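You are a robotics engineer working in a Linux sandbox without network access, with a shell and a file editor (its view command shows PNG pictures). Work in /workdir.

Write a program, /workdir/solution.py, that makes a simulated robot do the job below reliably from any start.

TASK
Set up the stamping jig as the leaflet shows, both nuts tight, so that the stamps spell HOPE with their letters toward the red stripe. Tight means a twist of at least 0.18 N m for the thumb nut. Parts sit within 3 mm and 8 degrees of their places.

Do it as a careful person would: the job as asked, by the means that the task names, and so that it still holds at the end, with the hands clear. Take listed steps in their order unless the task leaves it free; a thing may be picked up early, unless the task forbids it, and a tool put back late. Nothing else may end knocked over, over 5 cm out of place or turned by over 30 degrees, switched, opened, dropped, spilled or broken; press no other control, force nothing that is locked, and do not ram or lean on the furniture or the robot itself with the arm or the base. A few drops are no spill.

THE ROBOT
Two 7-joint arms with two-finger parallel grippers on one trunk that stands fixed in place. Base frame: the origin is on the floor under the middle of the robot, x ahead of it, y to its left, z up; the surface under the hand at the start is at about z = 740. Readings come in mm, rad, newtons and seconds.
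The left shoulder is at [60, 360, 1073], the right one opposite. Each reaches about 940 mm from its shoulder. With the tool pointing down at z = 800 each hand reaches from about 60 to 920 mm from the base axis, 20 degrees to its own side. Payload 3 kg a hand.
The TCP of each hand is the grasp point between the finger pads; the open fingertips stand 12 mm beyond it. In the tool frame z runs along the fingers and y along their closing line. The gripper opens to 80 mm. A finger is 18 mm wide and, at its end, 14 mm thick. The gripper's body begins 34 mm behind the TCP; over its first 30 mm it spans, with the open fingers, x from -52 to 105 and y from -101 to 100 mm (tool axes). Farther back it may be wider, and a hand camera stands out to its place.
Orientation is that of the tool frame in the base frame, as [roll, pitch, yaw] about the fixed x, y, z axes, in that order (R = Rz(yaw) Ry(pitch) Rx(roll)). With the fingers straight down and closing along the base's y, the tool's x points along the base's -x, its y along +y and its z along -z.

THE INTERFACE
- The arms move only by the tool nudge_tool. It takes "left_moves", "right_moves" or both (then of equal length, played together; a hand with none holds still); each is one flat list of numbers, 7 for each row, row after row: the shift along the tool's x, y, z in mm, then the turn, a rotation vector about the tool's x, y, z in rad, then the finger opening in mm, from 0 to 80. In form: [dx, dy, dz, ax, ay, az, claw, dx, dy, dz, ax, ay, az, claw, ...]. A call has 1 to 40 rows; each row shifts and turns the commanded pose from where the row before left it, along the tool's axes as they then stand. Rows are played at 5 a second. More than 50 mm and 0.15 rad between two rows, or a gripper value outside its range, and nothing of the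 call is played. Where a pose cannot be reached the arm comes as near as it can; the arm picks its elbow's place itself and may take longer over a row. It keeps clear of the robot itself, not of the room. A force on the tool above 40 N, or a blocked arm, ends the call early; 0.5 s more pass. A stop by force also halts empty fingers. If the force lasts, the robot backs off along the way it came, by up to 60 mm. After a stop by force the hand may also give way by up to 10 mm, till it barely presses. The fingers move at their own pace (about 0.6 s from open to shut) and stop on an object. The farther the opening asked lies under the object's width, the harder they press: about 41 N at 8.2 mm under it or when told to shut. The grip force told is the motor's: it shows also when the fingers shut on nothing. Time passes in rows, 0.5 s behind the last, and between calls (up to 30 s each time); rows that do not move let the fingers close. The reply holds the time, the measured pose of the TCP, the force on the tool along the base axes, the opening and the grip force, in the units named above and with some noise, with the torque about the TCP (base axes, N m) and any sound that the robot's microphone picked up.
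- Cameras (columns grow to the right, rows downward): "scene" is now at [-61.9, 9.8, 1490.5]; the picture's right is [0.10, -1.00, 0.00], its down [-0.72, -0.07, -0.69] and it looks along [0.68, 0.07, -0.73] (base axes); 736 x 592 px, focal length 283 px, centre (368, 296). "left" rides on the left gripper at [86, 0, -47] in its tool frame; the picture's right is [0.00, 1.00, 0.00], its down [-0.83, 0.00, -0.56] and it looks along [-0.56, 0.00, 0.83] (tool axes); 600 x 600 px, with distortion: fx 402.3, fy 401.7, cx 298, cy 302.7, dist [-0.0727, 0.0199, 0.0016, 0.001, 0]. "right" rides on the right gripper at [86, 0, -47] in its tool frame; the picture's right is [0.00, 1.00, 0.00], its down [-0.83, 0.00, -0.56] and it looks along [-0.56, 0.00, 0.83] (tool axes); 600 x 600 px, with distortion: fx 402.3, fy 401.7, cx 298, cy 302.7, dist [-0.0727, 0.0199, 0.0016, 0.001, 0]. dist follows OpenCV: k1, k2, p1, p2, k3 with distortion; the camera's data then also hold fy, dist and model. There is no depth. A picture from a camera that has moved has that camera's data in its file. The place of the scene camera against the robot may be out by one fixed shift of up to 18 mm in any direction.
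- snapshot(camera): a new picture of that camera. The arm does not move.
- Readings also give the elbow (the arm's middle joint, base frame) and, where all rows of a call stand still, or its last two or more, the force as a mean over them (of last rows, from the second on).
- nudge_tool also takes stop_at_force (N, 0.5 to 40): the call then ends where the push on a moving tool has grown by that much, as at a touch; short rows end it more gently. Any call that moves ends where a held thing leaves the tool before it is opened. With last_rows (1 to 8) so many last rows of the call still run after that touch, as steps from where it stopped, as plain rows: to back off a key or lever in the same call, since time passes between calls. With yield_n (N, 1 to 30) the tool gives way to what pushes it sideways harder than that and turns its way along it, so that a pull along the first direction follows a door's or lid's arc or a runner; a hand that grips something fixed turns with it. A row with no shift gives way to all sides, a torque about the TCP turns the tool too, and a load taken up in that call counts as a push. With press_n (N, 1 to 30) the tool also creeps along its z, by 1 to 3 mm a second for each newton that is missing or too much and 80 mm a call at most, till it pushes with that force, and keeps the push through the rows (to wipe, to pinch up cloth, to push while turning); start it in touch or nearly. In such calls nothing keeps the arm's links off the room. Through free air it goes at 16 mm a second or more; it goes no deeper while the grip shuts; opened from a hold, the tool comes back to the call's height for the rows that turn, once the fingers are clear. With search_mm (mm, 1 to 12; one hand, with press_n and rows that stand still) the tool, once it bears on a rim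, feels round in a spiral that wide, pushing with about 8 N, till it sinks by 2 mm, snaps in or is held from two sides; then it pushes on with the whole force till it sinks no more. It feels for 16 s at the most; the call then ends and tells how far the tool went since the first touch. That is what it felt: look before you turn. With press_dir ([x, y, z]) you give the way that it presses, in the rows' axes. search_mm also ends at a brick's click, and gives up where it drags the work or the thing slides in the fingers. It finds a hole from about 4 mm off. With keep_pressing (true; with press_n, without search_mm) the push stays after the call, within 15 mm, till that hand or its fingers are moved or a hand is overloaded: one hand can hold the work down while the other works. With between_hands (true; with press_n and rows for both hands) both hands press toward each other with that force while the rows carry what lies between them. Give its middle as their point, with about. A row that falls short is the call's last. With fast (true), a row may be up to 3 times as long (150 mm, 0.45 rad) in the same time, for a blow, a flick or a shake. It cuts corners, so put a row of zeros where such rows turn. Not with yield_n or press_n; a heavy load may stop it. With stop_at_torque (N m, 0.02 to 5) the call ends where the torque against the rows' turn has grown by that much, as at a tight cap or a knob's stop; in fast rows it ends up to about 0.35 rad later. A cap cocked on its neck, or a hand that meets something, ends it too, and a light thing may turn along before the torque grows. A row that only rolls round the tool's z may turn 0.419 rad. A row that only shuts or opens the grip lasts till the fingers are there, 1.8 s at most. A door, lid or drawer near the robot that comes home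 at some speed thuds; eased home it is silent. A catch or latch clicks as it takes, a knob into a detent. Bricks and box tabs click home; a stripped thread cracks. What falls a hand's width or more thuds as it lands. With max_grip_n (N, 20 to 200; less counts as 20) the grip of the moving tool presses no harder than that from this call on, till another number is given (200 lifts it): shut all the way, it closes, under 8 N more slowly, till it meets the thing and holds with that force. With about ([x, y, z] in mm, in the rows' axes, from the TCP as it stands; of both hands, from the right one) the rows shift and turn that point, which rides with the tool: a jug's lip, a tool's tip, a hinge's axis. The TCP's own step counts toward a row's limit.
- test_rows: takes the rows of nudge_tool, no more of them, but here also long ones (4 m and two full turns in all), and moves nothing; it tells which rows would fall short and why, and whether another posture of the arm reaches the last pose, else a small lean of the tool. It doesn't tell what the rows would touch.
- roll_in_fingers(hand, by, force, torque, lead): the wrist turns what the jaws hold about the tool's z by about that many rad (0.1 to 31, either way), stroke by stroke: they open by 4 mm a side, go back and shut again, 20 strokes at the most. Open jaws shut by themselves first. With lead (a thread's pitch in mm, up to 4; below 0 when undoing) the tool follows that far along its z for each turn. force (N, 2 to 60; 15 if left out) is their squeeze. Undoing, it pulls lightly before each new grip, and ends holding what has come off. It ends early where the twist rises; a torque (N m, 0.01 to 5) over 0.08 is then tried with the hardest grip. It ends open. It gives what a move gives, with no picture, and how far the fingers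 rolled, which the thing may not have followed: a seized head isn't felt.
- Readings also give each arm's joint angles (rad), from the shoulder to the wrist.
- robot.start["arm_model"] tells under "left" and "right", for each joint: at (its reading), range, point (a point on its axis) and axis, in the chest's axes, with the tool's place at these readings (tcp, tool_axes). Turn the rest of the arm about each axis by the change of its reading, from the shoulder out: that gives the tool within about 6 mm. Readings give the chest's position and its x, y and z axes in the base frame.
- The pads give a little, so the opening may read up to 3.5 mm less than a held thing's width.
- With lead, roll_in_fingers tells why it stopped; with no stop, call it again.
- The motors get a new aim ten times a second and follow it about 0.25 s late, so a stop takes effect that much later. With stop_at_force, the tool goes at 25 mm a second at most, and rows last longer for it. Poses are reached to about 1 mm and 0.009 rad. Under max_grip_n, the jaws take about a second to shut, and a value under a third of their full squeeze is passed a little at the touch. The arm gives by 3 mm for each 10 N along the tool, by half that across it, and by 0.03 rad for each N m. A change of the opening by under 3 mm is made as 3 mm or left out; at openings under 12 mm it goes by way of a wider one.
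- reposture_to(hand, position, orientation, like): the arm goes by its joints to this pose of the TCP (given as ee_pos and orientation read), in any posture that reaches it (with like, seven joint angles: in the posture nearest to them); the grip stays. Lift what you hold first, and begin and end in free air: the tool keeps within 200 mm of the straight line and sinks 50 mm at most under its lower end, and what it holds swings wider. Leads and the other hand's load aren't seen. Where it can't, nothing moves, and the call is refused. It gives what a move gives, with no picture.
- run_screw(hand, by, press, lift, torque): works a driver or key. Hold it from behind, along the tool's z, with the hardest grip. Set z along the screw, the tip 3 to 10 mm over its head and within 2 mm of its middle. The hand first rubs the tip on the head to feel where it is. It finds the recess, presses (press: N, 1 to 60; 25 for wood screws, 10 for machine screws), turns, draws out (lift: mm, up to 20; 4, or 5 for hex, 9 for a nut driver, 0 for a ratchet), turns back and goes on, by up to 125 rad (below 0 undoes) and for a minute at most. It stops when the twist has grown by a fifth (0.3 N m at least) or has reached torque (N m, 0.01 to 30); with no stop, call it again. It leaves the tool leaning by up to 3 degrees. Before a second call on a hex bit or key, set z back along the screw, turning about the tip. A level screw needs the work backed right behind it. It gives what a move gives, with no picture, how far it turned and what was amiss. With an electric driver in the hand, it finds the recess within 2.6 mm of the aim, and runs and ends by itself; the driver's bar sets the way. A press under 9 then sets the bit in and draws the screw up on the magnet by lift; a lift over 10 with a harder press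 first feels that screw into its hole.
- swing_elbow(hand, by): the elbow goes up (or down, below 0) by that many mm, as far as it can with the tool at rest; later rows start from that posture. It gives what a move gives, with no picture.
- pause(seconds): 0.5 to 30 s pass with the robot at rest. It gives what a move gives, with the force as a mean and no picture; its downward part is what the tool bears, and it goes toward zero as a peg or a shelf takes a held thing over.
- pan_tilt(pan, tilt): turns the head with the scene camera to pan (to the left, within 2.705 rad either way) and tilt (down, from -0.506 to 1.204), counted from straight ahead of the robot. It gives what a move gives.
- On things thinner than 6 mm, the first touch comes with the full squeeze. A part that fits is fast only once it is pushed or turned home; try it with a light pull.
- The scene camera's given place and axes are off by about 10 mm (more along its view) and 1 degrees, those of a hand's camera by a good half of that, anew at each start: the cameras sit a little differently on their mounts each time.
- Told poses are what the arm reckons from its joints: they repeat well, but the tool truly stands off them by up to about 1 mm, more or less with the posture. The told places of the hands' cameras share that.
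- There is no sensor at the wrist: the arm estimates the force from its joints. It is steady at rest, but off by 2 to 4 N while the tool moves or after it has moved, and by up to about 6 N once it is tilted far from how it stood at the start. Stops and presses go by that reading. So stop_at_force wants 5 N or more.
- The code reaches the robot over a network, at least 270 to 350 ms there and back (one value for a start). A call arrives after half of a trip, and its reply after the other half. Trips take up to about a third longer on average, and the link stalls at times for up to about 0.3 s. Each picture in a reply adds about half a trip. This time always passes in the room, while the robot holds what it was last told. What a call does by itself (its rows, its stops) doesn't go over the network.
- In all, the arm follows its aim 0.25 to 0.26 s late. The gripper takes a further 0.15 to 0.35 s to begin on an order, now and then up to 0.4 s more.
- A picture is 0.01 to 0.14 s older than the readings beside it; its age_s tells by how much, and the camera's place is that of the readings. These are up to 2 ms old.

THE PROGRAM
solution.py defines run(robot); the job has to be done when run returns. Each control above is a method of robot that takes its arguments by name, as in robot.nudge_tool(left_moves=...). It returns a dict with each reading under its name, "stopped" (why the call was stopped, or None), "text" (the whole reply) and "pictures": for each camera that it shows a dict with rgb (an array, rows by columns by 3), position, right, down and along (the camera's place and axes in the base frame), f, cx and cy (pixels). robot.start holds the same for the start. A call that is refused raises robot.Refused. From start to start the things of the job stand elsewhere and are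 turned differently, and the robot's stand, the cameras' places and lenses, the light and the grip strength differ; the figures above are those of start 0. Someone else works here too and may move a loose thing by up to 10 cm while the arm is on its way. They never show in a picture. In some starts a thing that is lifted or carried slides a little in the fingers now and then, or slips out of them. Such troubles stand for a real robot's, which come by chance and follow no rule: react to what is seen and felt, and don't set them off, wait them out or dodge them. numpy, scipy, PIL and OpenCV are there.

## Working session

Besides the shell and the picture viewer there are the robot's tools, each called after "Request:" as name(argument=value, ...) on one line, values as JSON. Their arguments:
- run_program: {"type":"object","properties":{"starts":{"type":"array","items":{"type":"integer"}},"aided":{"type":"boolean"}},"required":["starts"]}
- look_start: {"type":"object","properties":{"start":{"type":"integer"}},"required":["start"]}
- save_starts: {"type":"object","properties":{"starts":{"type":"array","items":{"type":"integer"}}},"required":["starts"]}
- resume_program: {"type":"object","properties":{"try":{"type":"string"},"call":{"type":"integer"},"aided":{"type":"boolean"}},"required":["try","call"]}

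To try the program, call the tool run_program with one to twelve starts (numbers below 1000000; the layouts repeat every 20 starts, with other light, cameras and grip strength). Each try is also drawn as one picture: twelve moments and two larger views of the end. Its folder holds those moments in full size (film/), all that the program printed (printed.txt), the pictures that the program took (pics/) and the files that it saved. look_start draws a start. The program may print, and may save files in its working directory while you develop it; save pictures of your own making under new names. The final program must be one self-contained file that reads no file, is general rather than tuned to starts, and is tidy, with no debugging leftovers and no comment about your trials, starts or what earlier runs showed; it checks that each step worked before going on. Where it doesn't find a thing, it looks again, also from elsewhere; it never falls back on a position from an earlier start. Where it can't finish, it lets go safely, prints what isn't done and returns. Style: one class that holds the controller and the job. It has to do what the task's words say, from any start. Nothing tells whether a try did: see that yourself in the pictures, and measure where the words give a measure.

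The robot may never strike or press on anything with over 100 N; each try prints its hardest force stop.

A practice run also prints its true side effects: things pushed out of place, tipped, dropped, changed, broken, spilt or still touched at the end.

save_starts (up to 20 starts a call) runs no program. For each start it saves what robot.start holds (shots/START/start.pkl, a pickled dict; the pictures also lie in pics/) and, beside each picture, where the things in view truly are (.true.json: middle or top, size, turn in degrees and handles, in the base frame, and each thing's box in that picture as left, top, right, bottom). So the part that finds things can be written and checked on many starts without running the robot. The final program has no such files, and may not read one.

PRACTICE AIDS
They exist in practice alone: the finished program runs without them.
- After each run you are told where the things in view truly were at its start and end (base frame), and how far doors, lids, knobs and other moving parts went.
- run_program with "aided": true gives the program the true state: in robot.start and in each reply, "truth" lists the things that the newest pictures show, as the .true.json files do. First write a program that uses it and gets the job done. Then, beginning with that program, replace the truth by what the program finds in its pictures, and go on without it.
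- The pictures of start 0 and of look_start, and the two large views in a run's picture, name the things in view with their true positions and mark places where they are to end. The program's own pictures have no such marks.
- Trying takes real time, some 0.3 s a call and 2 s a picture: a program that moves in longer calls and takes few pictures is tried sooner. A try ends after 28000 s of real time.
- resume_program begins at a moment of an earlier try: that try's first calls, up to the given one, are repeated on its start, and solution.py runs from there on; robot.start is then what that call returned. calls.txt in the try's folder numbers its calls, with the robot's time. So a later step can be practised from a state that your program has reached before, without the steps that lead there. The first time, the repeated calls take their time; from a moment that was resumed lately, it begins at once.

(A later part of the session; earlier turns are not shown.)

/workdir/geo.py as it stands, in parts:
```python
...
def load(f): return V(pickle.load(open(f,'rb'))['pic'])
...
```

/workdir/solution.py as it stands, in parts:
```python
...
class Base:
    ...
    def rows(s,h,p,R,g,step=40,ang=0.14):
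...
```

View /workdir/v/a.png

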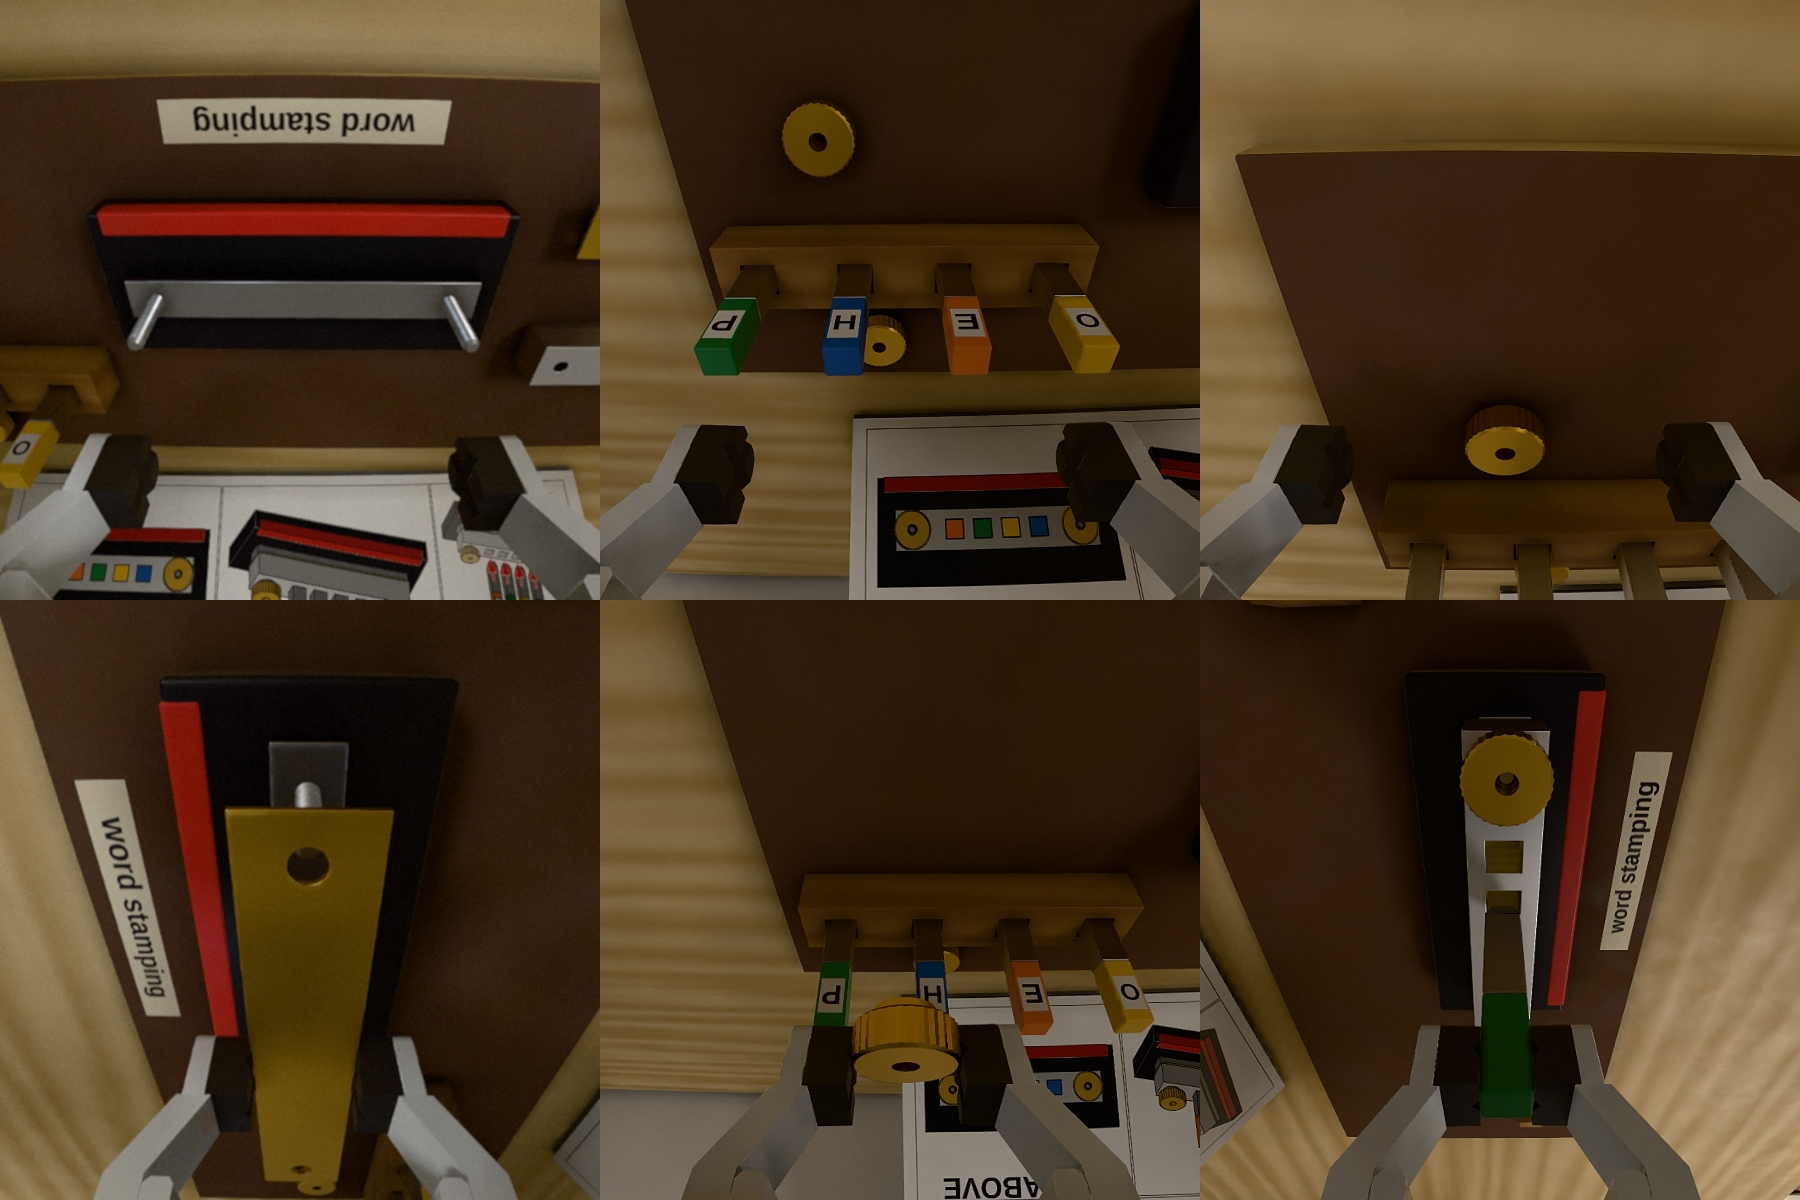

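View /workdir/shots/4/pics/000_scene.png

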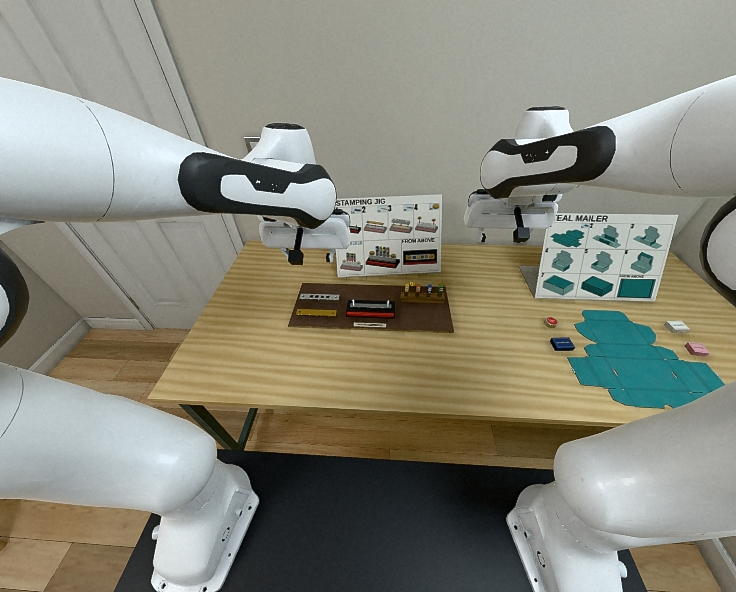

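```bash
cd /workdir; ls runs/007_start1/pics | head -8; cat runs/007_start1/calls.txt | cut -c1-150 | head -70; python - <<'E'
import pickle,json,glob
for s in range(20):
    L=[]
    for c in ('scene','left','right'):
        for t in json.load(open(f'shots/{s}/pics/000_{c}.true.json'))['things']:
            if 'leaflet' in t['name'] and t['name'] not in [l[0] for l in L]: L.append((t['name'],t['centre'],t['yaw']))
    d=pickle.load(open(f'shots/{s}/start.pkl','rb'))
    print(s,L,d['left_ee_pos'],d['right_ee_pos'])
E
```

```text
114_right.json
114_right.png
117_right.json
117_right.png
120_right.json
120_right.png
123_right.json
123_right.png
1 2.0 s nudge_tool
2 5.5 s nudge_tool
3 6.9 s nudge_tool
4 7.4 s snapshot
5 8.8 s nudge_tool
6 10.0 s nudge_tool
7 12.1 s nudge_tool
8 13.5 s nudge_tool
9 13.9 s snapshot
10 16.4 s nudge_tool
11 17.7 s nudge_tool
12 18.8 s nudge_tool
13 19.2 s snapshot
14 21.7 s nudge_tool
15 22.2 s snapshot
16 26.1 s nudge_tool
17 26.4 s snapshot
18 28.7 s nudge_tool
19 30.2 s nudge_tool
20 30.5 s snapshot
21 32.9 s nudge_tool
22 34.4 s nudge_tool
23 34.8 s snapshot
24 36.2 s nudge_tool
25 38.3 s nudge_tool
26 39.8 s nudge_tool
27 40.1 s snapshot
28 42.7 s nudge_tool
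29 44.0 s nudge_tool
30 44.4 s snapshot
31 46.8 s nudge_tool
32 47.1 s snapshot
33 50.9 s nudge_tool
34 51.3 s snapshot
35 53.6 s nudge_tool
36 55.1 s nudge_tool
37 55.4 s snapshot
38 59.1 s nudge_tool
39 61.4 s nudge_tool
40 63.6 s nudge_tool
41 67.3 s nudge_tool
42 67.6 s snapshot
43 71.3 s nudge_tool
44 71.8 s snapshot
45 77.7 s nudge_tool
46 78.0 s snapshot
47 82.0 s nudge_tool
48 85.4 s nudge_tool
49 87.5 s nudge_tool
50 92.1 s nudge_tool
51 92.6 s snapshot
52 95.0 s nudge_tool
53 95.4 s snapshot
54 97.7 s nudge_tool
55 99.4 s nudge_tool
56 99.8 s snapshot
57 101.6 s nudge_tool
58 103.1 s nudge_tool
59 106.1 s nudge_tool
60 108.1 s nudge_tool
61 109.4 s nudge_tool
62 110.9 s nudge_tool
63 111.2 s snapshot
64 112.7 s nudge_tool
65 114.8 s nudge_tool
66 116.5 s nudge_tool
67 116.9 s snapshot
68 118.7 s nudge_tool
69 120.0 s nudge_tool
70 121.0 s nudge_tool
0 [('stamping jig leaflet', [921.0, 135.0, 873.0], -97.0)] [639.2, 203.6, 1063.2] [538.2, -316.3, 1072.5]
1 [('stamping jig leaflet', [862.0, 46.0, 873.0], -89.0)] [651.2, 172.9, 1073.6] [566.0, -216.7, 1094.8]
2 [] [476.0, 222.4, 1049.1] [593.9, -174.4, 1036.2]
3 [] [521.4, 251.0, 1044.8] [534.3, -183.5, 1063.1]
4 [] [498.0, 186.4, 1086.9] [591.7, -287.9, 1092.6]
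5 [('stamping jig leaflet', [938.0, 129.0, 873.0], -86.0)] [568.2, 184.0, 1009.5] [530.9, -277.0, 1006.4]
6 [('stamping jig leaflet', [912.0, 170.0, 873.0], -84.0)] [585.0, 304.8, 1041.2] [654.8, -189.5, 994.5]
7 [('stamping jig leaflet', [880.0, 119.0, 873.0], -81.0)] [544.7, 250.3, 1084.5] [475.9, -203.3, 1082.9]
8 [] [620.4, 172.0, 1023.8] [458.4, -235.2, 1054.1]
9 [] [520.4, 255.7, 998.6] [623.6, -311.7, 1044.4]
10 [] [594.2, 281.4, 1046.4] [542.4, -294.3, 1022.8]
11 [] [607.7, 210.7, 1052.8] [640.2, -268.1, 1000.2]
12 [] [493.4, 263.6, 1059.5] [621.0, -249.3, 1053.8]
13 [] [484.0, 208.4, 1049.7] [524.5, -308.9, 1006.5]
14 [('stamping jig leaflet', [903.0, 91.0, 873.0], -94.0)] [508.0, 236.7, 1058.3] [627.4, -205.5, 999.2]
15 [('stamping jig leaflet', [865.0, 44.0, 873.0], -94.0)] [515.5, 230.5, 1017.2] [558.4, -138.9, 1059.6]
16 [] [475.9, 197.8, 1093.9] [586.0, -259.6, 1097.2]
17 [] [479.6, 72.4, 1042.5] [536.8, -424.0, 1007.1]
18 [] [666.3, 154.5, 1041.8] [571.4, -321.9, 1015.9]
19 [('stamping jig leaflet', [884.0, 54.0, 873.0], -85.0)] [649.0, 213.2, 1081.9] [477.0, -271.8, 1072.4]
```

```bash
mkdir -p /workdir/src && cd /workdir/src && cat > motion0.py <<'E'
import itertools, pickle
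import cv2
import numpy as np
from scipy.spatial.transform import Rotation
np.set_printoptions(suppress=True,precision=2)
QUARTER = np.pi / 2
SIDE = {"left": 1, "right": -1}
DOWN = np.diag([-1.0, 1.0, -1.0])

def turn(x=0.0, y=0.0, z=0.0):
    return Rotation.from_rotvec([x, y, z]).as_matrix()

def frame(place=(0, 0, 0), axes=np.eye(3)):
    pose = np.eye(4)
    pose[:3, :3], pose[:3, 3] = axes, place
    return pose

def apply(pose, points):
    return np.asarray(points, float) @ pose[:3, :3].T + pose[:3, 3]

def moved(pose, x=0.0, y=0.0, z=0.0):
    return frame(pose[:3, 3] + (x, y, z), pose[:3, :3])

def tool_axes(yaw, tilt=0.0, roll=0.0):
    return turn(z=yaw) @ turn(y=tilt) @ turn(x=roll) @ DOWN

def heading(pose):
    return np.arctan2(-pose[0, 1], pose[1, 1])

def wrap(angle):
    return (angle + np.pi) % (2 * np.pi) - np.pi

def shell(box, pitch):
    axes = [np.linspace(lo, hi, int(np.ceil((hi - lo) / pitch)) + 1) for lo, hi in box]
    grid = np.stack(np.meshgrid(*axes, indexing="ij"), -1).reshape(-1, 3)
    return grid[(np.isclose(grid, np.array(box)[:, 0]) | np.isclose(grid, np.array(box)[:, 1])).any(1)]

HAND = np.vstack([shell(*part) for part in [
    ([(-19, 19), (-102, 102), (-50, -34)], 9), ([(-31, 31), (-102, 102), (-126, -50)], 16),
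    ([(-53, -26), (-19, 19), (-85, -42)], 9), ([(72, 112), (-20, 20), (-84, -38)], 9),
    ([(25, 85), (-12, 12), (-90, -60)], 12), ([(-55, 55), (-55, 55), (-300, -126)], 30)]])
FINGER = np.vstack([shell(box, 6) for box in [
    [(-9, 9), (0, 15), (-6, 12)], [(-10.5, 10.5), (0, 21), (-20, -6)], [(-10.5, 10.5), (0, 27), (-34, -20)]]])

def clearance(tool, opening, obstacles):
    finger = FINGER + (0, opening / 2, 0)
    points = np.vstack([HAND, finger, finger * (1, -1, 1)])
    gap = np.inf
    for pose, box in obstacles:
        local, box = apply(np.linalg.inv(pose) @ tool, points), np.array(box, float)
        out = np.maximum(box[:, 0] - local, local - box[:, 1])
        gap = min(gap, (np.linalg.norm(np.maximum(out, 0), axis=1) + np.minimum(out.max(1), 0)).min())
    return gap

class Job:
    def __init__(self, robot):
        self.robot = robot
        self.reading = robot.start
        self.opening = {hand: 80.0 for hand in SIDE}
        chest = np.array(robot.start["chest position"])
        self.shoulder = {hand: chest + robot.start["arm_model"][hand]["point"][0] for hand in SIDE}

    def tool(self, hand):
        return frame(self.reading[hand + "_ee_pos"], Rotation.from_euler("xyz", self.reading[hand + "_orientation"]).as_matrix())

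    def azimuth(self, hand, tool):
        out = apply(tool, (0, 0, -207)) - self.shoulder[hand]
        return np.arctan2(out[1], out[0])

    def wrist_angle(self, hand, tool):
        return wrap(SIDE[hand] * (heading(tool) - self.azimuth(hand, tool)) + 0.785) - 0.785

    def spare_reach(self, hand, tool):
        out = (apply(tool, (0, 0, -207)) - self.shoulder[hand]) @ tool[:3, :3]
        return min(719 - np.hypot(out[2], np.hypot(out[0], out[1]) - 88), 60 * (2.7 - abs(self.wrist_angle(hand, tool) + 0.785)))

    def rows_to(self, hand, goal, step):
        now = self.tool(hand)
        first = self.azimuth(hand, now) + SIDE[hand] * self.reading[hand + "_joint angles"][6]
        last = self.azimuth(hand, goal) + SIDE[hand] * self.wrist_angle(hand, goal)
        first, last = first + wrap(heading(now) - first), last + wrap(heading(goal) - last)
        lean = turn(z=-first) @ now[:3, :3]
        change = Rotation.from_matrix(lean.T @ turn(z=-last) @ goal[:3, :3]).as_rotvec()
        shift = goal[:3, 3] - now[:3, 3]
        count = int(1 + max(np.linalg.norm(shift) / step, (np.linalg.norm(change) + abs(last - first)) / 0.148))
        axes = [turn(z=first + (last - first) * share) @ lean @ turn(*change * share) for share in np.linspace(0, 1, count + 1)]
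        return [[*a.T @ shift / count, *Rotation.from_matrix(a.T @ b).as_rotvec()] for a, b in zip(axes, axes[1:])]

    def play(self, hand, rows, **options):
        for first in range(0, len(rows), 40):
            flat = [float(x) for row in rows[first:first + 40] for x in (*row, self.opening[hand])]
            self.reading = self.robot.nudge_tool(**{hand + "_moves": flat}, **options)
            if self.reading["stopped"] or "out of reach" in self.reading["text"]:
                print('STOP',self.reading['stopped'],'out of reach' in self.reading['text'])
                return False
        return True

    def move(self, hand, goal, step=45):
        return self.play(hand, self.rows_to(hand, goal, step) + [[0] * 6])

    def view_pose(self, hand, target, yaw, tilt, distance, obstacles, roll=0.0):
        axes = tool_axes(yaw, tilt, roll)
        tool = frame(np.array(target) - axes @ (np.array([-0.563, 0, 0.826]) * distance + (86, 0, -47)), axes)
        for _ in range(60):
            if self.spare_reach(hand, tool) < 15:
                inward = (self.shoulder[hand] - tool[:3, 3]) * (1, 1, 0)
                tool = moved(tool, *inward * 5 / np.linalg.norm(inward))
            elif clearance(tool, 80, obstacles) < 20:
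                tool = moved(tool, x=-3, z=4)
            else:
                return tool

def run(robot):
    j=Job(robot); log=[]
    def snap(h,name):
        r=robot.snapshot(camera=h); pic=r['pictures'][h]
        rec=dict(name=name,hand=h,pic=pic,tool=j.tool(h if h!='scene' else 'left'),q=j.reading.get(h+'_joint angles'),truth=r.get('truth',[]))
        pickle.dump(rec,open(f'{name}.pkl','wb'))
        return rec['truth']
    for h in SIDE: j.move(h,frame((430,SIDE[h]*400,1050),DOWN))
    tr=snap('scene','scene')+robot.start['truth']
    B=np.array([t for t in tr if 'board' in t['name']][0]['centre'],float); B[2]=749
    J=B+(-30,0,0)
    obs=[(frame(B),[(-110,110),(-280,280),(-9,72)]),(frame(B+(125,0,-9),turn(y=0.3)),[(0,200),(-400,400),(0,290)])]
    def look(h,name,P,yaw,tilt,d,roll=0):
        T=j.view_pose(h,P,yaw,tilt,d,obs,roll)
        if T is None: print('no pose',name); return []
        now=j.tool(h)
        if min(now[2,3],T[2,3])<900 and np.linalg.norm(now[:2,3]-T[:2,3])>60 and False: pass
        ok=j.move(h,T); e=j.tool(h)[:3,3]-T[:3,3]
        print(name,T[:3,3],e,'q7',j.reading[h+'_joint angles'][6],round(j.wrist_angle(h,T),2),'elbow',j.reading[h+'_elbow'][2])
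        return snap(h,name)
    for h,s in SIDE.items():
        tr=[]
        for k,(yaw,tilt,d) in enumerate([(0,0,260),(0.8,-0.2,180),(0,0.3,160),(-0.8,-0.35,190),(-1.57,0.25,170),(-2.2,-0.1,190)]):
            look(h,f'{h}_cal{k}',J+(-20,0,15),s*yaw,tilt,d)
        if h=='left':
            tr+=look(h,'left_sur0',B+(0,170,0),-1.57,.3,280)
            tr+=look(h,'left_sur1',B+(-20,190,0),0,.15,300)
        else:
            tr+=look(h,'right_sur0',B+(40,-190,0),1.57,.3,280)
            tr+=look(h,'right_sur1',B+(0,-190,0),0,.15,300)
            tr+=look(h,'right_sur2',B+(0,0,0),0,.15,300)
        seen=[]
        for t in tr:
            key=t['name'].split()[-1] if t['name'].split()[-1] in('nut','guide','plate') else 'stamp' if 'blue letter' in t['name'] else None
            if key is None or any(k==key and np.linalg.norm(np.array(c)-t['centre'])<5 for k,c in seen): continue
            if (h=='left')!=(key in('guide','plate') or (key=='nut' and t['centre'][1]>B[1]+50)): continue
            seen.append((key,t['centre']))
            P=np.array(t['centre'],float)+((0,20,20) if key=='stamp' else 0)
            look(h,f'{h}_{key}{len(seen)}a',P,0,0.15,180); look(h,f'{h}_{key}{len(seen)}b',P,-s*1.57,0.15,180)
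        j.move(h,moved(j.tool(h),z=80)); j.move(h,frame((430,SIDE[h]*400,1050),DOWN))
E
cp motion0.py ../solution.py
```

```text
(no output)
```

Request:
run_program(starts=[0,4,11,13], aided=true)

```text
start 0: the program ran to its end; ended at 107 s after 61 calls; force stops 0; side effects: none; picture: runs/008_start0/film.png
truly, at the start (base frame, mm): brass name plate middle [612.0, 240.0, 760.0], turned -90.0 degrees; stamp guide middle [570.0, 100.0, 759.0], turned -88.0 degrees; blue letter stamp middle [702.0, -155.0, 785.0], turned -90.0 degrees; yellow letter stamp middle [702.0, -75.0, 785.0], turned -90.0 degrees; green letter stamp middle [702.0, -195.0, 785.0], turned -90.0 degrees; orange letter stamp middle [702.0, -115.0, 785.0], turned -90.0 degrees; thumb nut middle [767.0, -203.0, 756.0], turned 167.0 degrees; thumb nut middle [649.0, -223.0, 756.0], turned 60.0 degrees; stamping jig middle [637.0, 50.0, 777.0], turned -90.0 degrees; brown job board middle [667.0, 50.0, 755.0], turned -90.0 degrees; stamping jig leaflet middle [921.0, 135.0, 873.0], turned -97.0 degrees; pendant box middle [522.0, -560.0, 749.0], turned -86.0 degrees; wax tin middle [612.0, -560.0, 748.0], turned -90.0 degrees; teal mailer left inner wall middle [432.0, -586.0, 741.0], turned to -0.0 degrees (shut 90.0, open 0.0)
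truly, at the end (base frame, mm): brass name plate middle [612.0, 240.0, 760.0], turned -90.0 degrees; stamp guide middle [570.0, 100.0, 759.0], turned -88.0 degrees; blue letter stamp middle [702.0, -155.0, 785.0], turned -90.0 degrees; yellow letter stamp middle [702.0, -75.0, 785.0], turned -90.0 degrees; green letter stamp middle [702.0, -195.0, 785.0], turned -90.0 degrees; orange letter stamp middle [702.0, -115.0, 785.0], turned -90.0 degrees; thumb nut middle [767.0, -203.0, 756.0], turned 167.0 degrees; thumb nut middle [649.0, -223.0, 756.0], turned 60.0 degrees; pendant box middle [522.0, -560.0, 749.0], turned -86.0 degrees; teal mailer left inner wall middle [432.0, -586.0, 741.0], turned to -0.0 degrees (shut 90.0, open 0.0); teal mailer left wall top middle [432.0, -615.0, 741.0], turned to -0.0 degrees (shut 90.0, open 0.0); wax tin middle [612.0, -560.0, 748.0], turned -90.0 degrees; teal mailer left outer wall middle [432.0, -645.0, 741.0], turned to -0.0 degrees (shut 90.0, open 0.0); teal mailer left front ear middle [355.0, -653.0, 741.0], turned to -0.0 degrees (shut 90.0, open 0.0); teal mailer left back ear middle [509.0, -653.0, 741.0], turned to 0.0 degrees (shut 90.0, open 0.0); teal mailer left lid wing middle [587.0, -664.0, 741.0], turned to 0.0 degrees (shut 90.0, open 0.0)
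truly, parts that move: teal mailer left inner wall turns from 90 (shut) to 0 (open) degrees: -0 at the start, -0 to -0 on the way, -0 at the end; teal mailer left wall top turns from 90 (shut) to 0 (open) degrees: -0 at the start, -0 to -0 on the way, -0 at the end; teal mailer left outer wall turns from 90 (shut) to 0 (open) degrees: -0 at the start, -0 to -0 on the way, -0 at the end; teal mailer left front ear turns from 90 (shut) to 0 (open) degrees: -0 at the start, -0 to -0 on the way, -0 at the end; teal mailer left back ear turns from 90 (shut) to 0 (open) degrees: 0 at the start, 0 to 0 on the way, 0 at the end; teal mailer left lid wing turns from 90 (shut) to 0 (open) degrees: 0 at the start, 0 to 0 on the way, 0 at the end
left_cal0 [556.62  50.   931.76] [ 0.08 -0.1   0.24] q7 0.628 0.56 elbow 1351.8
left_cal1 [592.45  24.72 860.61] [0.25 0.18 0.59] q7 1.639 1.43 elbow 1308.1
left_cal2 [629.27  50.   858.56] [0.83 0.9  0.04] q7 0.513 0.46 elbow 1254.1
left_cal3 [577.01  91.17 860.08] [-0.61 -0.97  0.22] q7 -0.14 -0.36 elbow 1330.0
left_cal4 [617.01  36.3  856.92] [ 0.19  0.1  -0.32] q7 -0.634 -0.98 elbow 1269.1
left_cal5 [635.74  75.74 871.3 ] [ 0.06 -0.04  0.1 ] q7 -1.485 -1.77 elbow 1275.9
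left_sur0 [666.99 233.98 946.22] [-0.49  0.02  1.18] q7 -0.949 -1.27 elbow 1325.9
left_sur1 [595.04 240.   959.93] [ 0.46 -0.2  -0.53] q7 0.262 0.21 elbow 1363.1
left_plate1a [612.03 240.   862.83] [-0.13  0.3  -0.43] q7 0.325 0.2 elbow 1324.0
left_plate1b [612.   239.97 862.83] [ 0.4   0.23 -0.23] q7 -0.935 -1.3 elbow 1328.1
left_guide2a [570.03 100.   861.83] [-0.43 -0.3  -0.23] q7 0.578 0.45 elbow 1319.9
left_guide2b [570.    99.97 861.83] [ 0.1   0.13 -0.03] q7 -0.682 -1.05 elbow 1318.1
right_cal0 [556.62  50.   931.76] [ 0.78 -0.2   0.04] q7 0.819 0.69 elbow 1320.0
right_cal1 [592.45  75.28 860.61] [ 0.45 -0.08 -0.01] q7 1.745 1.55 elbow 1267.0
right_cal2 [629.27  50.   858.56] [ 0.33 -0.5   0.14] q7 0.658 0.58 elbow 1202.0
right_cal3 [577.01   8.83 860.08] [-0.51  0.77  0.02] q7 0.19 -0.2 elbow 1306.0
right_cal4 [617.01  63.7  856.92] [-0.51  0.3  -0.22] q7 -0.564 -0.86 elbow 1214.0
right_cal5 [635.74  24.26 871.3 ] [ 0.86 -1.06 -0.1 ] q7 -1.316 -1.64 elbow 1232.1
right_sur0 [ 706.99 -153.98  946.22] [0.11 0.38 0.28] q7 -0.874 -1.18 elbow 1277.9
right_sur1 [ 615.04 -140.    959.93] [0.16 0.1  0.07] q7 0.456 0.36 elbow 1339.9
right_sur2 [615.04  50.   959.93] [-0.24  0.   -0.03] q7 0.745 0.61 elbow 1274.0
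right_stamp1a [ 702.03 -135.    907.83] [ 0.17 -2.2   0.17] q7 0.468 0.32 elbow 1265.0
right_stamp1b [ 702.   -134.97  907.83] [-0.8   1.67 -0.13] q7 -0.864 -1.19 elbow 1269.1
right_nut2a [ 761.03 -203.    866.83] [ 0.07  1.   -0.03] q7 0.339 0.21 elbow 1212.1
right_nut2b [ 728.   -202.97  910.83] [-0.6  -0.83  0.57] q7 -0.976 -1.3 elbow 1269.0
right_nut3a [ 649.03 -223.    858.83] [-0.23  0.3  -0.73] q7 0.372 0.22 elbow 1300.2
right_nut3b [ 649.   -222.97  858.83] [-0.    0.77  0.57] q7 -0.901 -1.29 elbow 1301.1

start 4: the program ran to its end; ended at 112 s after 61 calls; force stops 0; side effects: none; picture: runs/008_start4/film.png
truly, at the start (base frame, mm): brass name plate middle [612.0, 240.0, 760.0], turned -90.0 degrees; stamp guide middle [682.0, 240.0, 759.0], turned -90.0 degrees; blue letter stamp middle [702.0, -155.0, 785.0], turned -90.0 degrees; yellow letter stamp middle [702.0, -75.0, 785.0], turned -90.0 degrees; green letter stamp middle [702.0, -195.0, 785.0], turned -90.0 degrees; orange letter stamp middle [702.0, -115.0, 785.0], turned -90.0 degrees; thumb nut middle [785.0, -104.0, 751.0], turned 70.0 degrees; thumb nut middle [786.0, -218.0, 749.0], turned -69.0 degrees; stamping jig middle [637.0, 50.0, 777.0], turned -90.0 degrees; brown job board middle [667.0, 50.0, 755.0], turned -90.0 degrees; wax tin middle [612.0, -560.0, 748.0], turned -90.0 degrees; pendant box middle [522.0, -560.0, 749.0], turned -86.0 degrees
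truly, at the end (base frame, mm): brass name plate middle [612.0, 240.0, 760.0], turned -90.0 degrees; stamp guide middle [682.0, 240.0, 759.0], turned -90.0 degrees; blue letter stamp middle [702.0, -155.0, 785.0], turned -90.0 degrees; yellow letter stamp middle [702.0, -75.0, 785.0], turned -90.0 degrees; green letter stamp middle [702.0, -195.0, 785.0], turned -90.0 degrees; orange letter stamp middle [702.0, -115.0, 785.0], turned -90.0 degrees; thumb nut middle [785.0, -104.0, 751.0], turned 70.0 degrees; thumb nut middle [786.0, -218.0, 749.0], turned -69.0 degrees; pendant box middle [522.0, -560.0, 749.0], turned -86.0 degrees; teal mailer left inner wall middle [432.0, -586.0, 741.0], turned to -0.0 degrees (shut 90.0, open 0.0); teal mailer left wall top middle [432.0, -615.0, 741.0], turned to -0.0 degrees (shut 90.0, open 0.0); wax tin middle [612.0, -560.0, 748.0], turned -90.0 degrees; teal mailer left outer wall middle [432.0, -645.0, 741.0], turned to -0.0 degrees (shut 90.0, open 0.0); teal mailer left front ear middle [356.0, -653.0, 741.0], turned to -0.0 degrees (shut 90.0, open 0.0); teal mailer left back ear middle [509.0, -653.0, 741.0], turned to 0.0 degrees (shut 90.0, open 0.0); teal mailer left lid wing middle [587.0, -664.0, 741.0], turned to 0.0 degrees (shut 90.0, open 0.0)
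truly, parts that move: teal mailer left inner wall turns from 90 (shut) to 0 (open) degrees: -0 at the start, -0 to -0 on the way, -0 at the end; teal mailer left wall top turns from 90 (shut) to 0 (open) degrees: -0 at the start, -0 to -0 on the way, -0 at the end; teal mailer left outer wall turns from 90 (shut) to 0 (open) degrees: -0 at the start, -0 to -0 on the way, -0 at the end; teal mailer left front ear turns from 90 (shut) to 0 (open) degrees: -0 at the start, -0 to -0 on the way, -0 at the end; teal mailer left back ear turns from 90 (shut) to 0 (open) degrees: 0 at the start, 0 to 0 on the way, 0 at the end; teal mailer left lid wing turns from 90 (shut) to 0 (open) degrees: 0 at the start, 0 to 0 on the way, 0 at the end
left_cal0 [556.62  50.   931.76] [ 0.28  0.9  -0.76] q7 0.613 0.56 elbow 1352.1
left_cal1 [592.45  24.72 860.61] [ 0.75 -0.02  0.89] q7 1.623 1.43 elbow 1307.0
left_cal2 [629.27  50.   858.56] [-0.67  0.3  -0.56] q7 0.496 0.46 elbow 1256.9
left_cal3 [577.01  91.17 860.08] [ 0.69 -0.07  0.52] q7 -0.19 -0.36 elbow 1330.8
left_cal4 [617.01  36.3  856.92] [-0.71  0.6  -0.72] q7 -0.654 -0.98 elbow 1269.8
left_cal5 [635.74  75.74 871.3 ] [ 0.66 -0.44  0.2 ] q7 -1.501 -1.77 elbow 1279.1
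left_sur0 [666.99 233.98 946.22] [ 0.21  0.42 -0.32] q7 -0.977 -1.27 elbow 1327.1
left_sur1 [595.04 240.   959.93] [ 0.16 -0.2  -0.03] q7 0.258 0.21 elbow 1364.0
left_plate1a [612.03 240.   862.83] [-0.33 -0.4   0.37] q7 0.304 0.2 elbow 1325.9
left_plate1b [612.   239.97 862.83] [ 0.6  -0.67  0.57] q7 -0.96 -1.3 elbow 1330.0
left_guide2a [682.03 240.   861.83] [-0.73  0.1  -0.23] q7 0.283 0.18 elbow 1286.0
left_guide2b [682.   239.97 861.83] [ 0.1   0.23 -0.23] q7 -0.991 -1.33 elbow 1291.1
right_cal0 [556.62  50.   931.76] [ 0.78 -0.4   0.24] q7 0.806 0.69 elbow 1321.0
right_cal1 [592.45  75.28 860.61] [0.55 0.22 0.79] q7 1.726 1.55 elbow 1268.1
right_cal2 [629.27  50.   858.56] [-0.27 -1.   -0.26] q7 0.646 0.58 elbow 1205.0
right_cal3 [577.01   8.83 860.08] [0.19 0.47 0.02] q7 0.133 -0.2 elbow 1308.0
right_cal4 [617.01  63.7  856.92] [-0.11  0.4  -0.42] q7 -0.583 -0.86 elbow 1217.0
right_cal5 [635.74  24.26 871.3 ] [ 0.76 -0.36  0.9 ] q7 -1.337 -1.64 elbow 1238.0
right_sur0 [ 706.99 -153.98  946.22] [0.31 0.08 0.18] q7 -0.895 -1.18 elbow 1280.0
right_sur1 [ 615.04 -140.    959.93] [-0.14  0.    0.07] q7 0.442 0.36 elbow 1341.1
right_sur2 [615.04  50.   959.93] [-0.84  0.9  -0.33] q7 0.733 0.61 elbow 1275.2
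right_stamp1a [ 702.03 -135.    907.83] [ 0.27 -0.9   0.77] q7 0.442 0.32 elbow 1268.0
right_stamp1b [ 702.   -134.97  907.83] [-0.4   0.27 -0.63] q7 -0.885 -1.19 elbow 1271.0
right_nut2a [ 760.6  -107.33  873.83] [-0.3   0.53 -0.43] q7 0.426 0.33 elbow 1181.1
right_nut2b [ 734.   -103.97  921.83] [ 0.1  -0.33  0.17] q7 -0.908 -1.17 elbow 1242.0
right_nut3a [ 765.03 -218.    879.83] [ 0.37  0.3  -0.43] q7 0.3 0.19 elbow 1218.1
right_nut3b [ 732.   -217.97  923.83] [ 0.5  -0.73  0.17] q7 -1.031 -1.32 elbow 1275.0

start 11: the program ran to its end; ended at 110 s after 61 calls; force stops 0; side effects: none; picture: runs/008_start11/film.png
truly, at the start (base frame, mm): brass name plate middle [712.0, 290.0, 760.0], turned -90.0 degrees; stamp guide middle [782.0, 290.0, 759.0], turned -90.0 degrees; blue letter stamp middle [802.0, -105.0, 785.0], turned -90.0 degrees; yellow letter stamp middle [802.0, -25.0, 785.0], turned -90.0 degrees; green letter stamp middle [802.0, -145.0, 785.0], turned -90.0 degrees; orange letter stamp middle [802.0, -65.0, 785.0], turned -90.0 degrees; thumb nut middle [738.0, -179.0, 756.0], turned 70.0 degrees; thumb nut middle [706.0, -36.0, 756.0], turned 124.0 degrees; stamping jig middle [737.0, 100.0, 777.0], turned -90.0 degrees; pendant box middle [622.0, -510.0, 749.0], turned -86.0 degrees; wax tin middle [712.0, -510.0, 748.0], turned -90.0 degrees; brown job board middle [767.0, 100.0, 755.0], turned -90.0 degrees; teal mailer left inner wall middle [532.0, -536.0, 741.0], turned to -0.0 degrees (shut 90.0, open 0.0); teal mailer left wall top middle [532.0, -565.0, 741.0], turned to -0.0 degrees (shut 90.0, open 0.0); teal mailer left back ear middle [609.0, -603.0, 741.0], turned to 0.0 degrees (shut 90.0, open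 0.0); teal mailer left outer wall middle [532.0, -595.0, 741.0], turned to -0.0 degrees (shut 90.0, open 0.0)
truly, at the end (base frame, mm): brass name plate middle [712.0, 290.0, 760.0], turned -90.0 degrees; stamp guide middle [782.0, 290.0, 759.0], turned -90.0 degrees; blue letter stamp middle [802.0, -105.0, 785.0], turned -90.0 degrees; yellow letter stamp middle [802.0, -25.0, 785.0], turned -90.0 degrees; green letter stamp middle [802.0, -145.0, 785.0], turned -90.0 degrees; orange letter stamp middle [802.0, -65.0, 785.0], turned -90.0 degrees; thumb nut middle [738.0, -179.0, 756.0], turned 70.0 degrees; thumb nut middle [706.0, -36.0, 756.0], turned 124.0 degrees; teal mailer left inner wall middle [532.0, -536.0, 741.0], turned to -0.0 degrees (shut 90.0, open 0.0); teal mailer left wall top middle [532.0, -565.0, 741.0], turned to -0.0 degrees (shut 90.0, open 0.0); teal mailer left front ear middle [456.0, -603.0, 741.0], turned to -0.0 degrees (shut 90.0, open 0.0); pendant box middle [622.0, -510.0, 749.0], turned -86.0 degrees; teal mailer left outer wall middle [532.0, -595.0, 741.0], turned to -0.0 degrees (shut 90.0, open 0.0); teal mailer left back ear middle [609.0, -603.0, 741.0], turned to 0.0 degrees (shut 90.0, open 0.0); wax tin middle [712.0, -510.0, 748.0], turned -90.0 degrees; teal mailer front wall middle [455.0, -710.0, 741.0], turned to 0.0 degrees (shut 90.0, open 0.0)
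truly, parts that move: teal mailer left inner wall turns from 90 (shut) to 0 (open) degrees: -0 at the start, -0 to -0 on the way, -0 at the end; teal mailer left wall top turns from 90 (shut) to 0 (open) degrees: -0 at the start, -0 to -0 on the way, -0 at the end; teal mailer left back ear turns from 90 (shut) to 0 (open) degrees: 0 at the start, 0 to 0 on the way, 0 at the end; teal mailer left outer wall turns from 90 (shut) to 0 (open) degrees: -0 at the start, -0 to -0 on the way, -0 at the end; teal mailer left lid wing turns from 90 (shut) to 0 (open) degrees: 0 at the start, 0 to 0 on the way, 0 at the end; teal mailer left front ear turns from 90 (shut) to 0 (open) degrees: -0 at the start, -0 to -0 on the way, -0 at the end; teal mailer front wall turns from 90 (shut) to 0 (open) degrees: 0 at the start, 0 to 0 on the way, 0 at the end
left_cal0 [656.62 100.   931.76] [-0.12  0.3   0.34] q7 0.459 0.41 elbow 1319.2
left_cal1 [692.45  74.72 860.61] [ 0.25  0.28 -0.41] q7 1.389 1.28 elbow 1269.0
left_cal2 [729.27 100.   858.56] [ 0.23 -0.3   1.04] q7 0.37 0.34 elbow 1177.0
left_cal3 [677.01 141.17 860.08] [0.39 0.93 0.32] q7 -0.438 -0.51 elbow 1298.0
left_cal4 [717.01  86.3  856.92] [ 0.19 -0.6  -0.62] q7 -0.86 -1.11 elbow 1222.1
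left_cal5 [735.74 125.74 871.3 ] [-0.24  0.66 -0.4 ] q7 -1.679 -1.89 elbow 1227.0
left_sur0 [766.99 283.98 946.22] [ 0.01  0.32 -0.62] q7 -1.145 -1.38 elbow 1266.8
left_sur1 [695.04 290.   959.93] [-0.64  0.3   0.67] q7 0.148 0.1 elbow 1319.0
left_plate1a [712.03 290.   862.83] [-0.83 -0.6  -1.23] q7 0.169 0.1 elbow 1272.2
left_plate1b [712.   289.97 862.83] [0.1  0.63 0.77] q7 -1.134 -1.42 elbow 1282.1
left_guide2a [782.03 290.   861.83] [ 0.17 -0.1   0.07] q7 0.148 0.09 elbow 1205.9
left_guide2b [782.   289.97 861.83] [ 0.2  -0.47 -0.23] q7 -1.187 -1.43 elbow 1227.0
right_cal0 [656.62 100.   931.76] [0.38 0.2  0.54] q7 0.752 0.66 elbow 1230.8
right_cal1 [688.48 122.23 860.61] [-0.38 -0.43 -0.81] q7 1.59 1.51 elbow 1151.1
right_cal2 [658.92  52.29 858.56] [0.58 0.21 0.84] q7 0.618 0.56 elbow 1167.9
right_cal3 [677.01  58.83 860.08] [-0.61  0.27 -0.58] q7 0.009 -0.22 elbow 1243.0
right_cal4 [672.4   81.54 856.92] [-0.4  -0.84  0.18] q7 -0.703 -0.89 elbow 1149.0
right_cal5 [723.12  66.15 871.3 ] [ 0.68  0.85 -0.3 ] q7 -1.499 -1.65 elbow 1136.0
right_sur0 [ 778.61 -113.71  946.22] [-0.71 -0.09  1.18] q7 -0.998 -1.17 elbow 1189.2
right_sur1 [715.04 -90.   959.93] [-0.14 -0.5   0.77] q7 0.471 0.38 elbow 1258.1
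right_sur2 [678.21  74.14 959.93] [-0.71  0.16 -0.13] q7 0.667 0.59 elbow 1196.1
right_stamp1a [769.21 -97.17 907.83] [-0.51 -0.03 -0.33] q7 0.412 0.34 elbow 1176.1
right_stamp1b [787.94 -90.19 907.83] [-0.14 -0.21 -0.03] q7 -1.014 -1.18 elbow 1164.0
right_nut2a [ 738.03 -179.    858.83] [ 0.57 -0.1  -0.73] q7 0.34 0.25 elbow 1230.0
right_nut2b [ 738.   -178.97  858.83] [-0.1   0.77  1.27] q7 -0.972 -1.27 elbow 1239.1
right_nut3a [706.03 -36.   858.83] [-0.83  0.3  -0.53] q7 0.529 0.45 elbow 1209.0
right_nut3b [706.   -35.97 858.83] [ 0.5  -0.53  0.27] q7 -0.805 -1.07 elbow 1214.0

start 13: the program ran to its end; ended at 106 s after 61 calls; force stops 0; side effects: none; picture: runs/008_start13/film.png
truly, at the start (base frame, mm): brass name plate middle [662.0, 240.0, 760.0], turned -90.0 degrees; stamp guide middle [596.0, 188.0, 757.0], turned 71.0 degrees; blue letter stamp middle [752.0, -155.0, 785.0], turned -90.0 degrees; yellow letter stamp middle [752.0, -75.0, 785.0], turned -90.0 degrees; green letter stamp middle [752.0, -195.0, 785.0], turned -90.0 degrees; orange letter stamp middle [752.0, -115.0, 785.0], turned -90.0 degrees; thumb nut middle [710.0, -197.0, 756.0], turned 95.0 degrees; thumb nut middle [608.0, -181.0, 756.0], turned -17.0 degrees; pendant box middle [572.0, -560.0, 749.0], turned -86.0 degrees; wax tin middle [662.0, -560.0, 748.0], turned -90.0 degrees; teal mailer left inner wall middle [482.0, -586.0, 741.0], turned to -0.0 degrees (shut 90.0, open 0.0); stamping jig middle [687.0, 50.0, 777.0], turned -90.0 degrees; teal mailer left wall top middle [482.0, -615.0, 741.0], turned to -0.0 degrees (shut 90.0, open 0.0); brown job board middle [717.0, 50.0, 755.0], turned -90.0 degrees; teal mailer left outer wall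 middle [482.0, -645.0, 741.0], turned to -0.0 degrees (shut 90.0, open 0.0); teal mailer left back ear middle [559.0, -653.0, 741.0], turned to 0.0 degrees (shut 90.0, open 0.0)
truly, at the end (base frame, mm): brass name plate middle [662.0, 240.0, 760.0], turned -90.0 degrees; stamp guide middle [596.0, 188.0, 757.0], turned 71.0 degrees; blue letter stamp middle [752.0, -155.0, 785.0], turned -90.0 degrees; yellow letter stamp middle [752.0, -75.0, 785.0], turned -90.0 degrees; green letter stamp middle [752.0, -195.0, 785.0], turned -90.0 degrees; orange letter stamp middle [752.0, -115.0, 785.0], turned -90.0 degrees; thumb nut middle [710.0, -197.0, 756.0], turned 95.0 degrees; thumb nut middle [608.0, -181.0, 756.0], turned -17.0 degrees; teal mailer left inner wall middle [482.0, -586.0, 741.0], turned to -0.0 degrees (shut 90.0, open 0.0); pendant box middle [572.0, -560.0, 749.0], turned -86.0 degrees; teal mailer left wall top middle [482.0, -615.0, 741.0], turned to -0.0 degrees (shut 90.0, open 0.0); teal mailer left outer wall middle [482.0, -645.0, 741.0], turned to -0.0 degrees (shut 90.0, open 0.0); teal mailer left front ear middle [406.0, -653.0, 741.0], turned to -0.0 degrees (shut 90.0, open 0.0); wax tin middle [662.0, -560.0, 748.0], turned -90.0 degrees; teal mailer left back ear middle [559.0, -653.0, 741.0], turned to 0.0 degrees (shut 90.0, open 0.0)
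truly, parts that move: teal mailer left inner wall turns from 90 (shut) to 0 (open) degrees: -0 at the start, -0 to -0 on the way, -0 at the end; teal mailer left wall top turns from 90 (shut) to 0 (open) degrees: -0 at the start, -0 to -0 on the way, -0 at the end; teal mailer left outer wall turns from 90 (shut) to 0 (open) degrees: -0 at the start, -0 to -0 on the way, -0 at the end; teal mailer left back ear turns from 90 (shut) to 0 (open) degrees: 0 at the start, 0 to 0 on the way, 0 at the end; teal mailer left front ear turns from 90 (shut) to 0 (open) degrees: -0 at the start, -0 to -0 on the way, -0 at the end
left_cal0 [606.62  50.   931.76] [-0.62  0.4   0.44] q7 0.588 0.52 elbow 1332.0
left_cal1 [642.45  24.72 860.61] [ 0.15 -0.02  0.29] q7 1.541 1.38 elbow 1283.1
left_cal2 [679.27  50.   858.56] [ 0.33  0.3  -0.66] q7 0.478 0.43 elbow 1211.0
left_cal3 [627.01  91.17 860.08] [-0.01 -0.27  1.12] q7 -0.222 -0.4 elbow 1312.0
left_cal4 [667.01  36.3  856.92] [ 0.09  0.2  -0.92] q7 -0.733 -1.02 elbow 1237.8
left_cal5 [685.74  75.74 871.3 ] [ 0.06 -0.54  0.8 ] q7 -1.543 -1.8 elbow 1248.0
left_sur0 [716.99 233.98 946.22] [-0.59  0.02  0.68] q7 -1.007 -1.29 elbow 1296.0
left_sur1 [645.04 240.   959.93] [ 0.16  0.   -1.03] q7 0.257 0.19 elbow 1340.9
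left_plate1a [662.03 240.   862.83] [-0.23 -0.5   0.17] q7 0.297 0.19 elbow 1299.1
left_plate1b [662.   239.97 862.83] [-0.3  -0.17  0.17] q7 -0.984 -1.32 elbow 1303.8
left_guide2a [596.03 188.   859.83] [ 0.07 -0.1   0.57] q7 0.391 0.29 elbow 1325.0
left_guide2b [596.   187.97 859.83] [-0.4   0.03 -0.83] q7 -0.862 -1.21 elbow 1328.1
right_cal0 [606.62  50.   931.76] [-0.72 -0.2   0.24] q7 0.763 0.64 elbow 1296.0
right_cal1 [642.45  75.28 860.61] [ 0.15 -0.38  0.39] q7 1.651 1.5 elbow 1235.9
right_cal2 [666.71  41.8  858.56] [ 0.29 -0.1  -0.26] q7 0.606 0.54 elbow 1164.0
right_cal3 [627.01   8.83 860.08] [-0.61  0.37  0.82] q7 0.063 -0.25 elbow 1285.2
right_cal4 [667.01  63.7  856.92] [ 0.29 -0.3  -0.62] q7 -0.675 -0.91 elbow 1172.0
right_cal5 [685.74  24.26 871.3 ] [-0.14 -0.06  0.  ] q7 -1.414 -1.68 elbow 1203.0
right_sur0 [ 756.99 -153.98  946.22] [0.21 0.08 0.08] q7 -0.963 -1.2 elbow 1237.9
right_sur1 [ 665.04 -140.    959.93] [ 0.76 -0.1  -0.63] q7 0.433 0.33 elbow 1310.9
right_sur2 [665.04  50.   959.93] [-1.04  0.2  -0.83] q7 0.675 0.57 elbow 1233.0
right_stamp1a [ 752.03 -135.    907.83] [-0.83 -0.6   0.67] q7 0.412 0.3 elbow 1219.9
right_stamp1b [ 752.   -134.97  907.83] [0.5  0.37 0.47] q7 -0.967 -1.22 elbow 1230.8
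right_nut2a [ 710.03 -197.    858.83] [ 0.37 -0.5   0.47] q7 0.36 0.23 elbow 1256.9
right_nut2b [ 710.   -196.97  858.83] [-0.7  -0.13  0.57] q7 -0.935 -1.28 elbow 1262.1
right_nut3a [ 608.03 -181.    858.83] [0.37 0.5  0.27] q7 0.424 0.3 elbow 1315.9
right_nut3b [ 608.   -180.97  858.83] [-0.    0.17  0.37] q7 -0.824 -1.2 elbow 1317.1
```

```bash
cd /workdir; sed -i '/print(name,T/d' src/motion0.py; cp src/motion0.py solution.py
```

```text
(no output)
```

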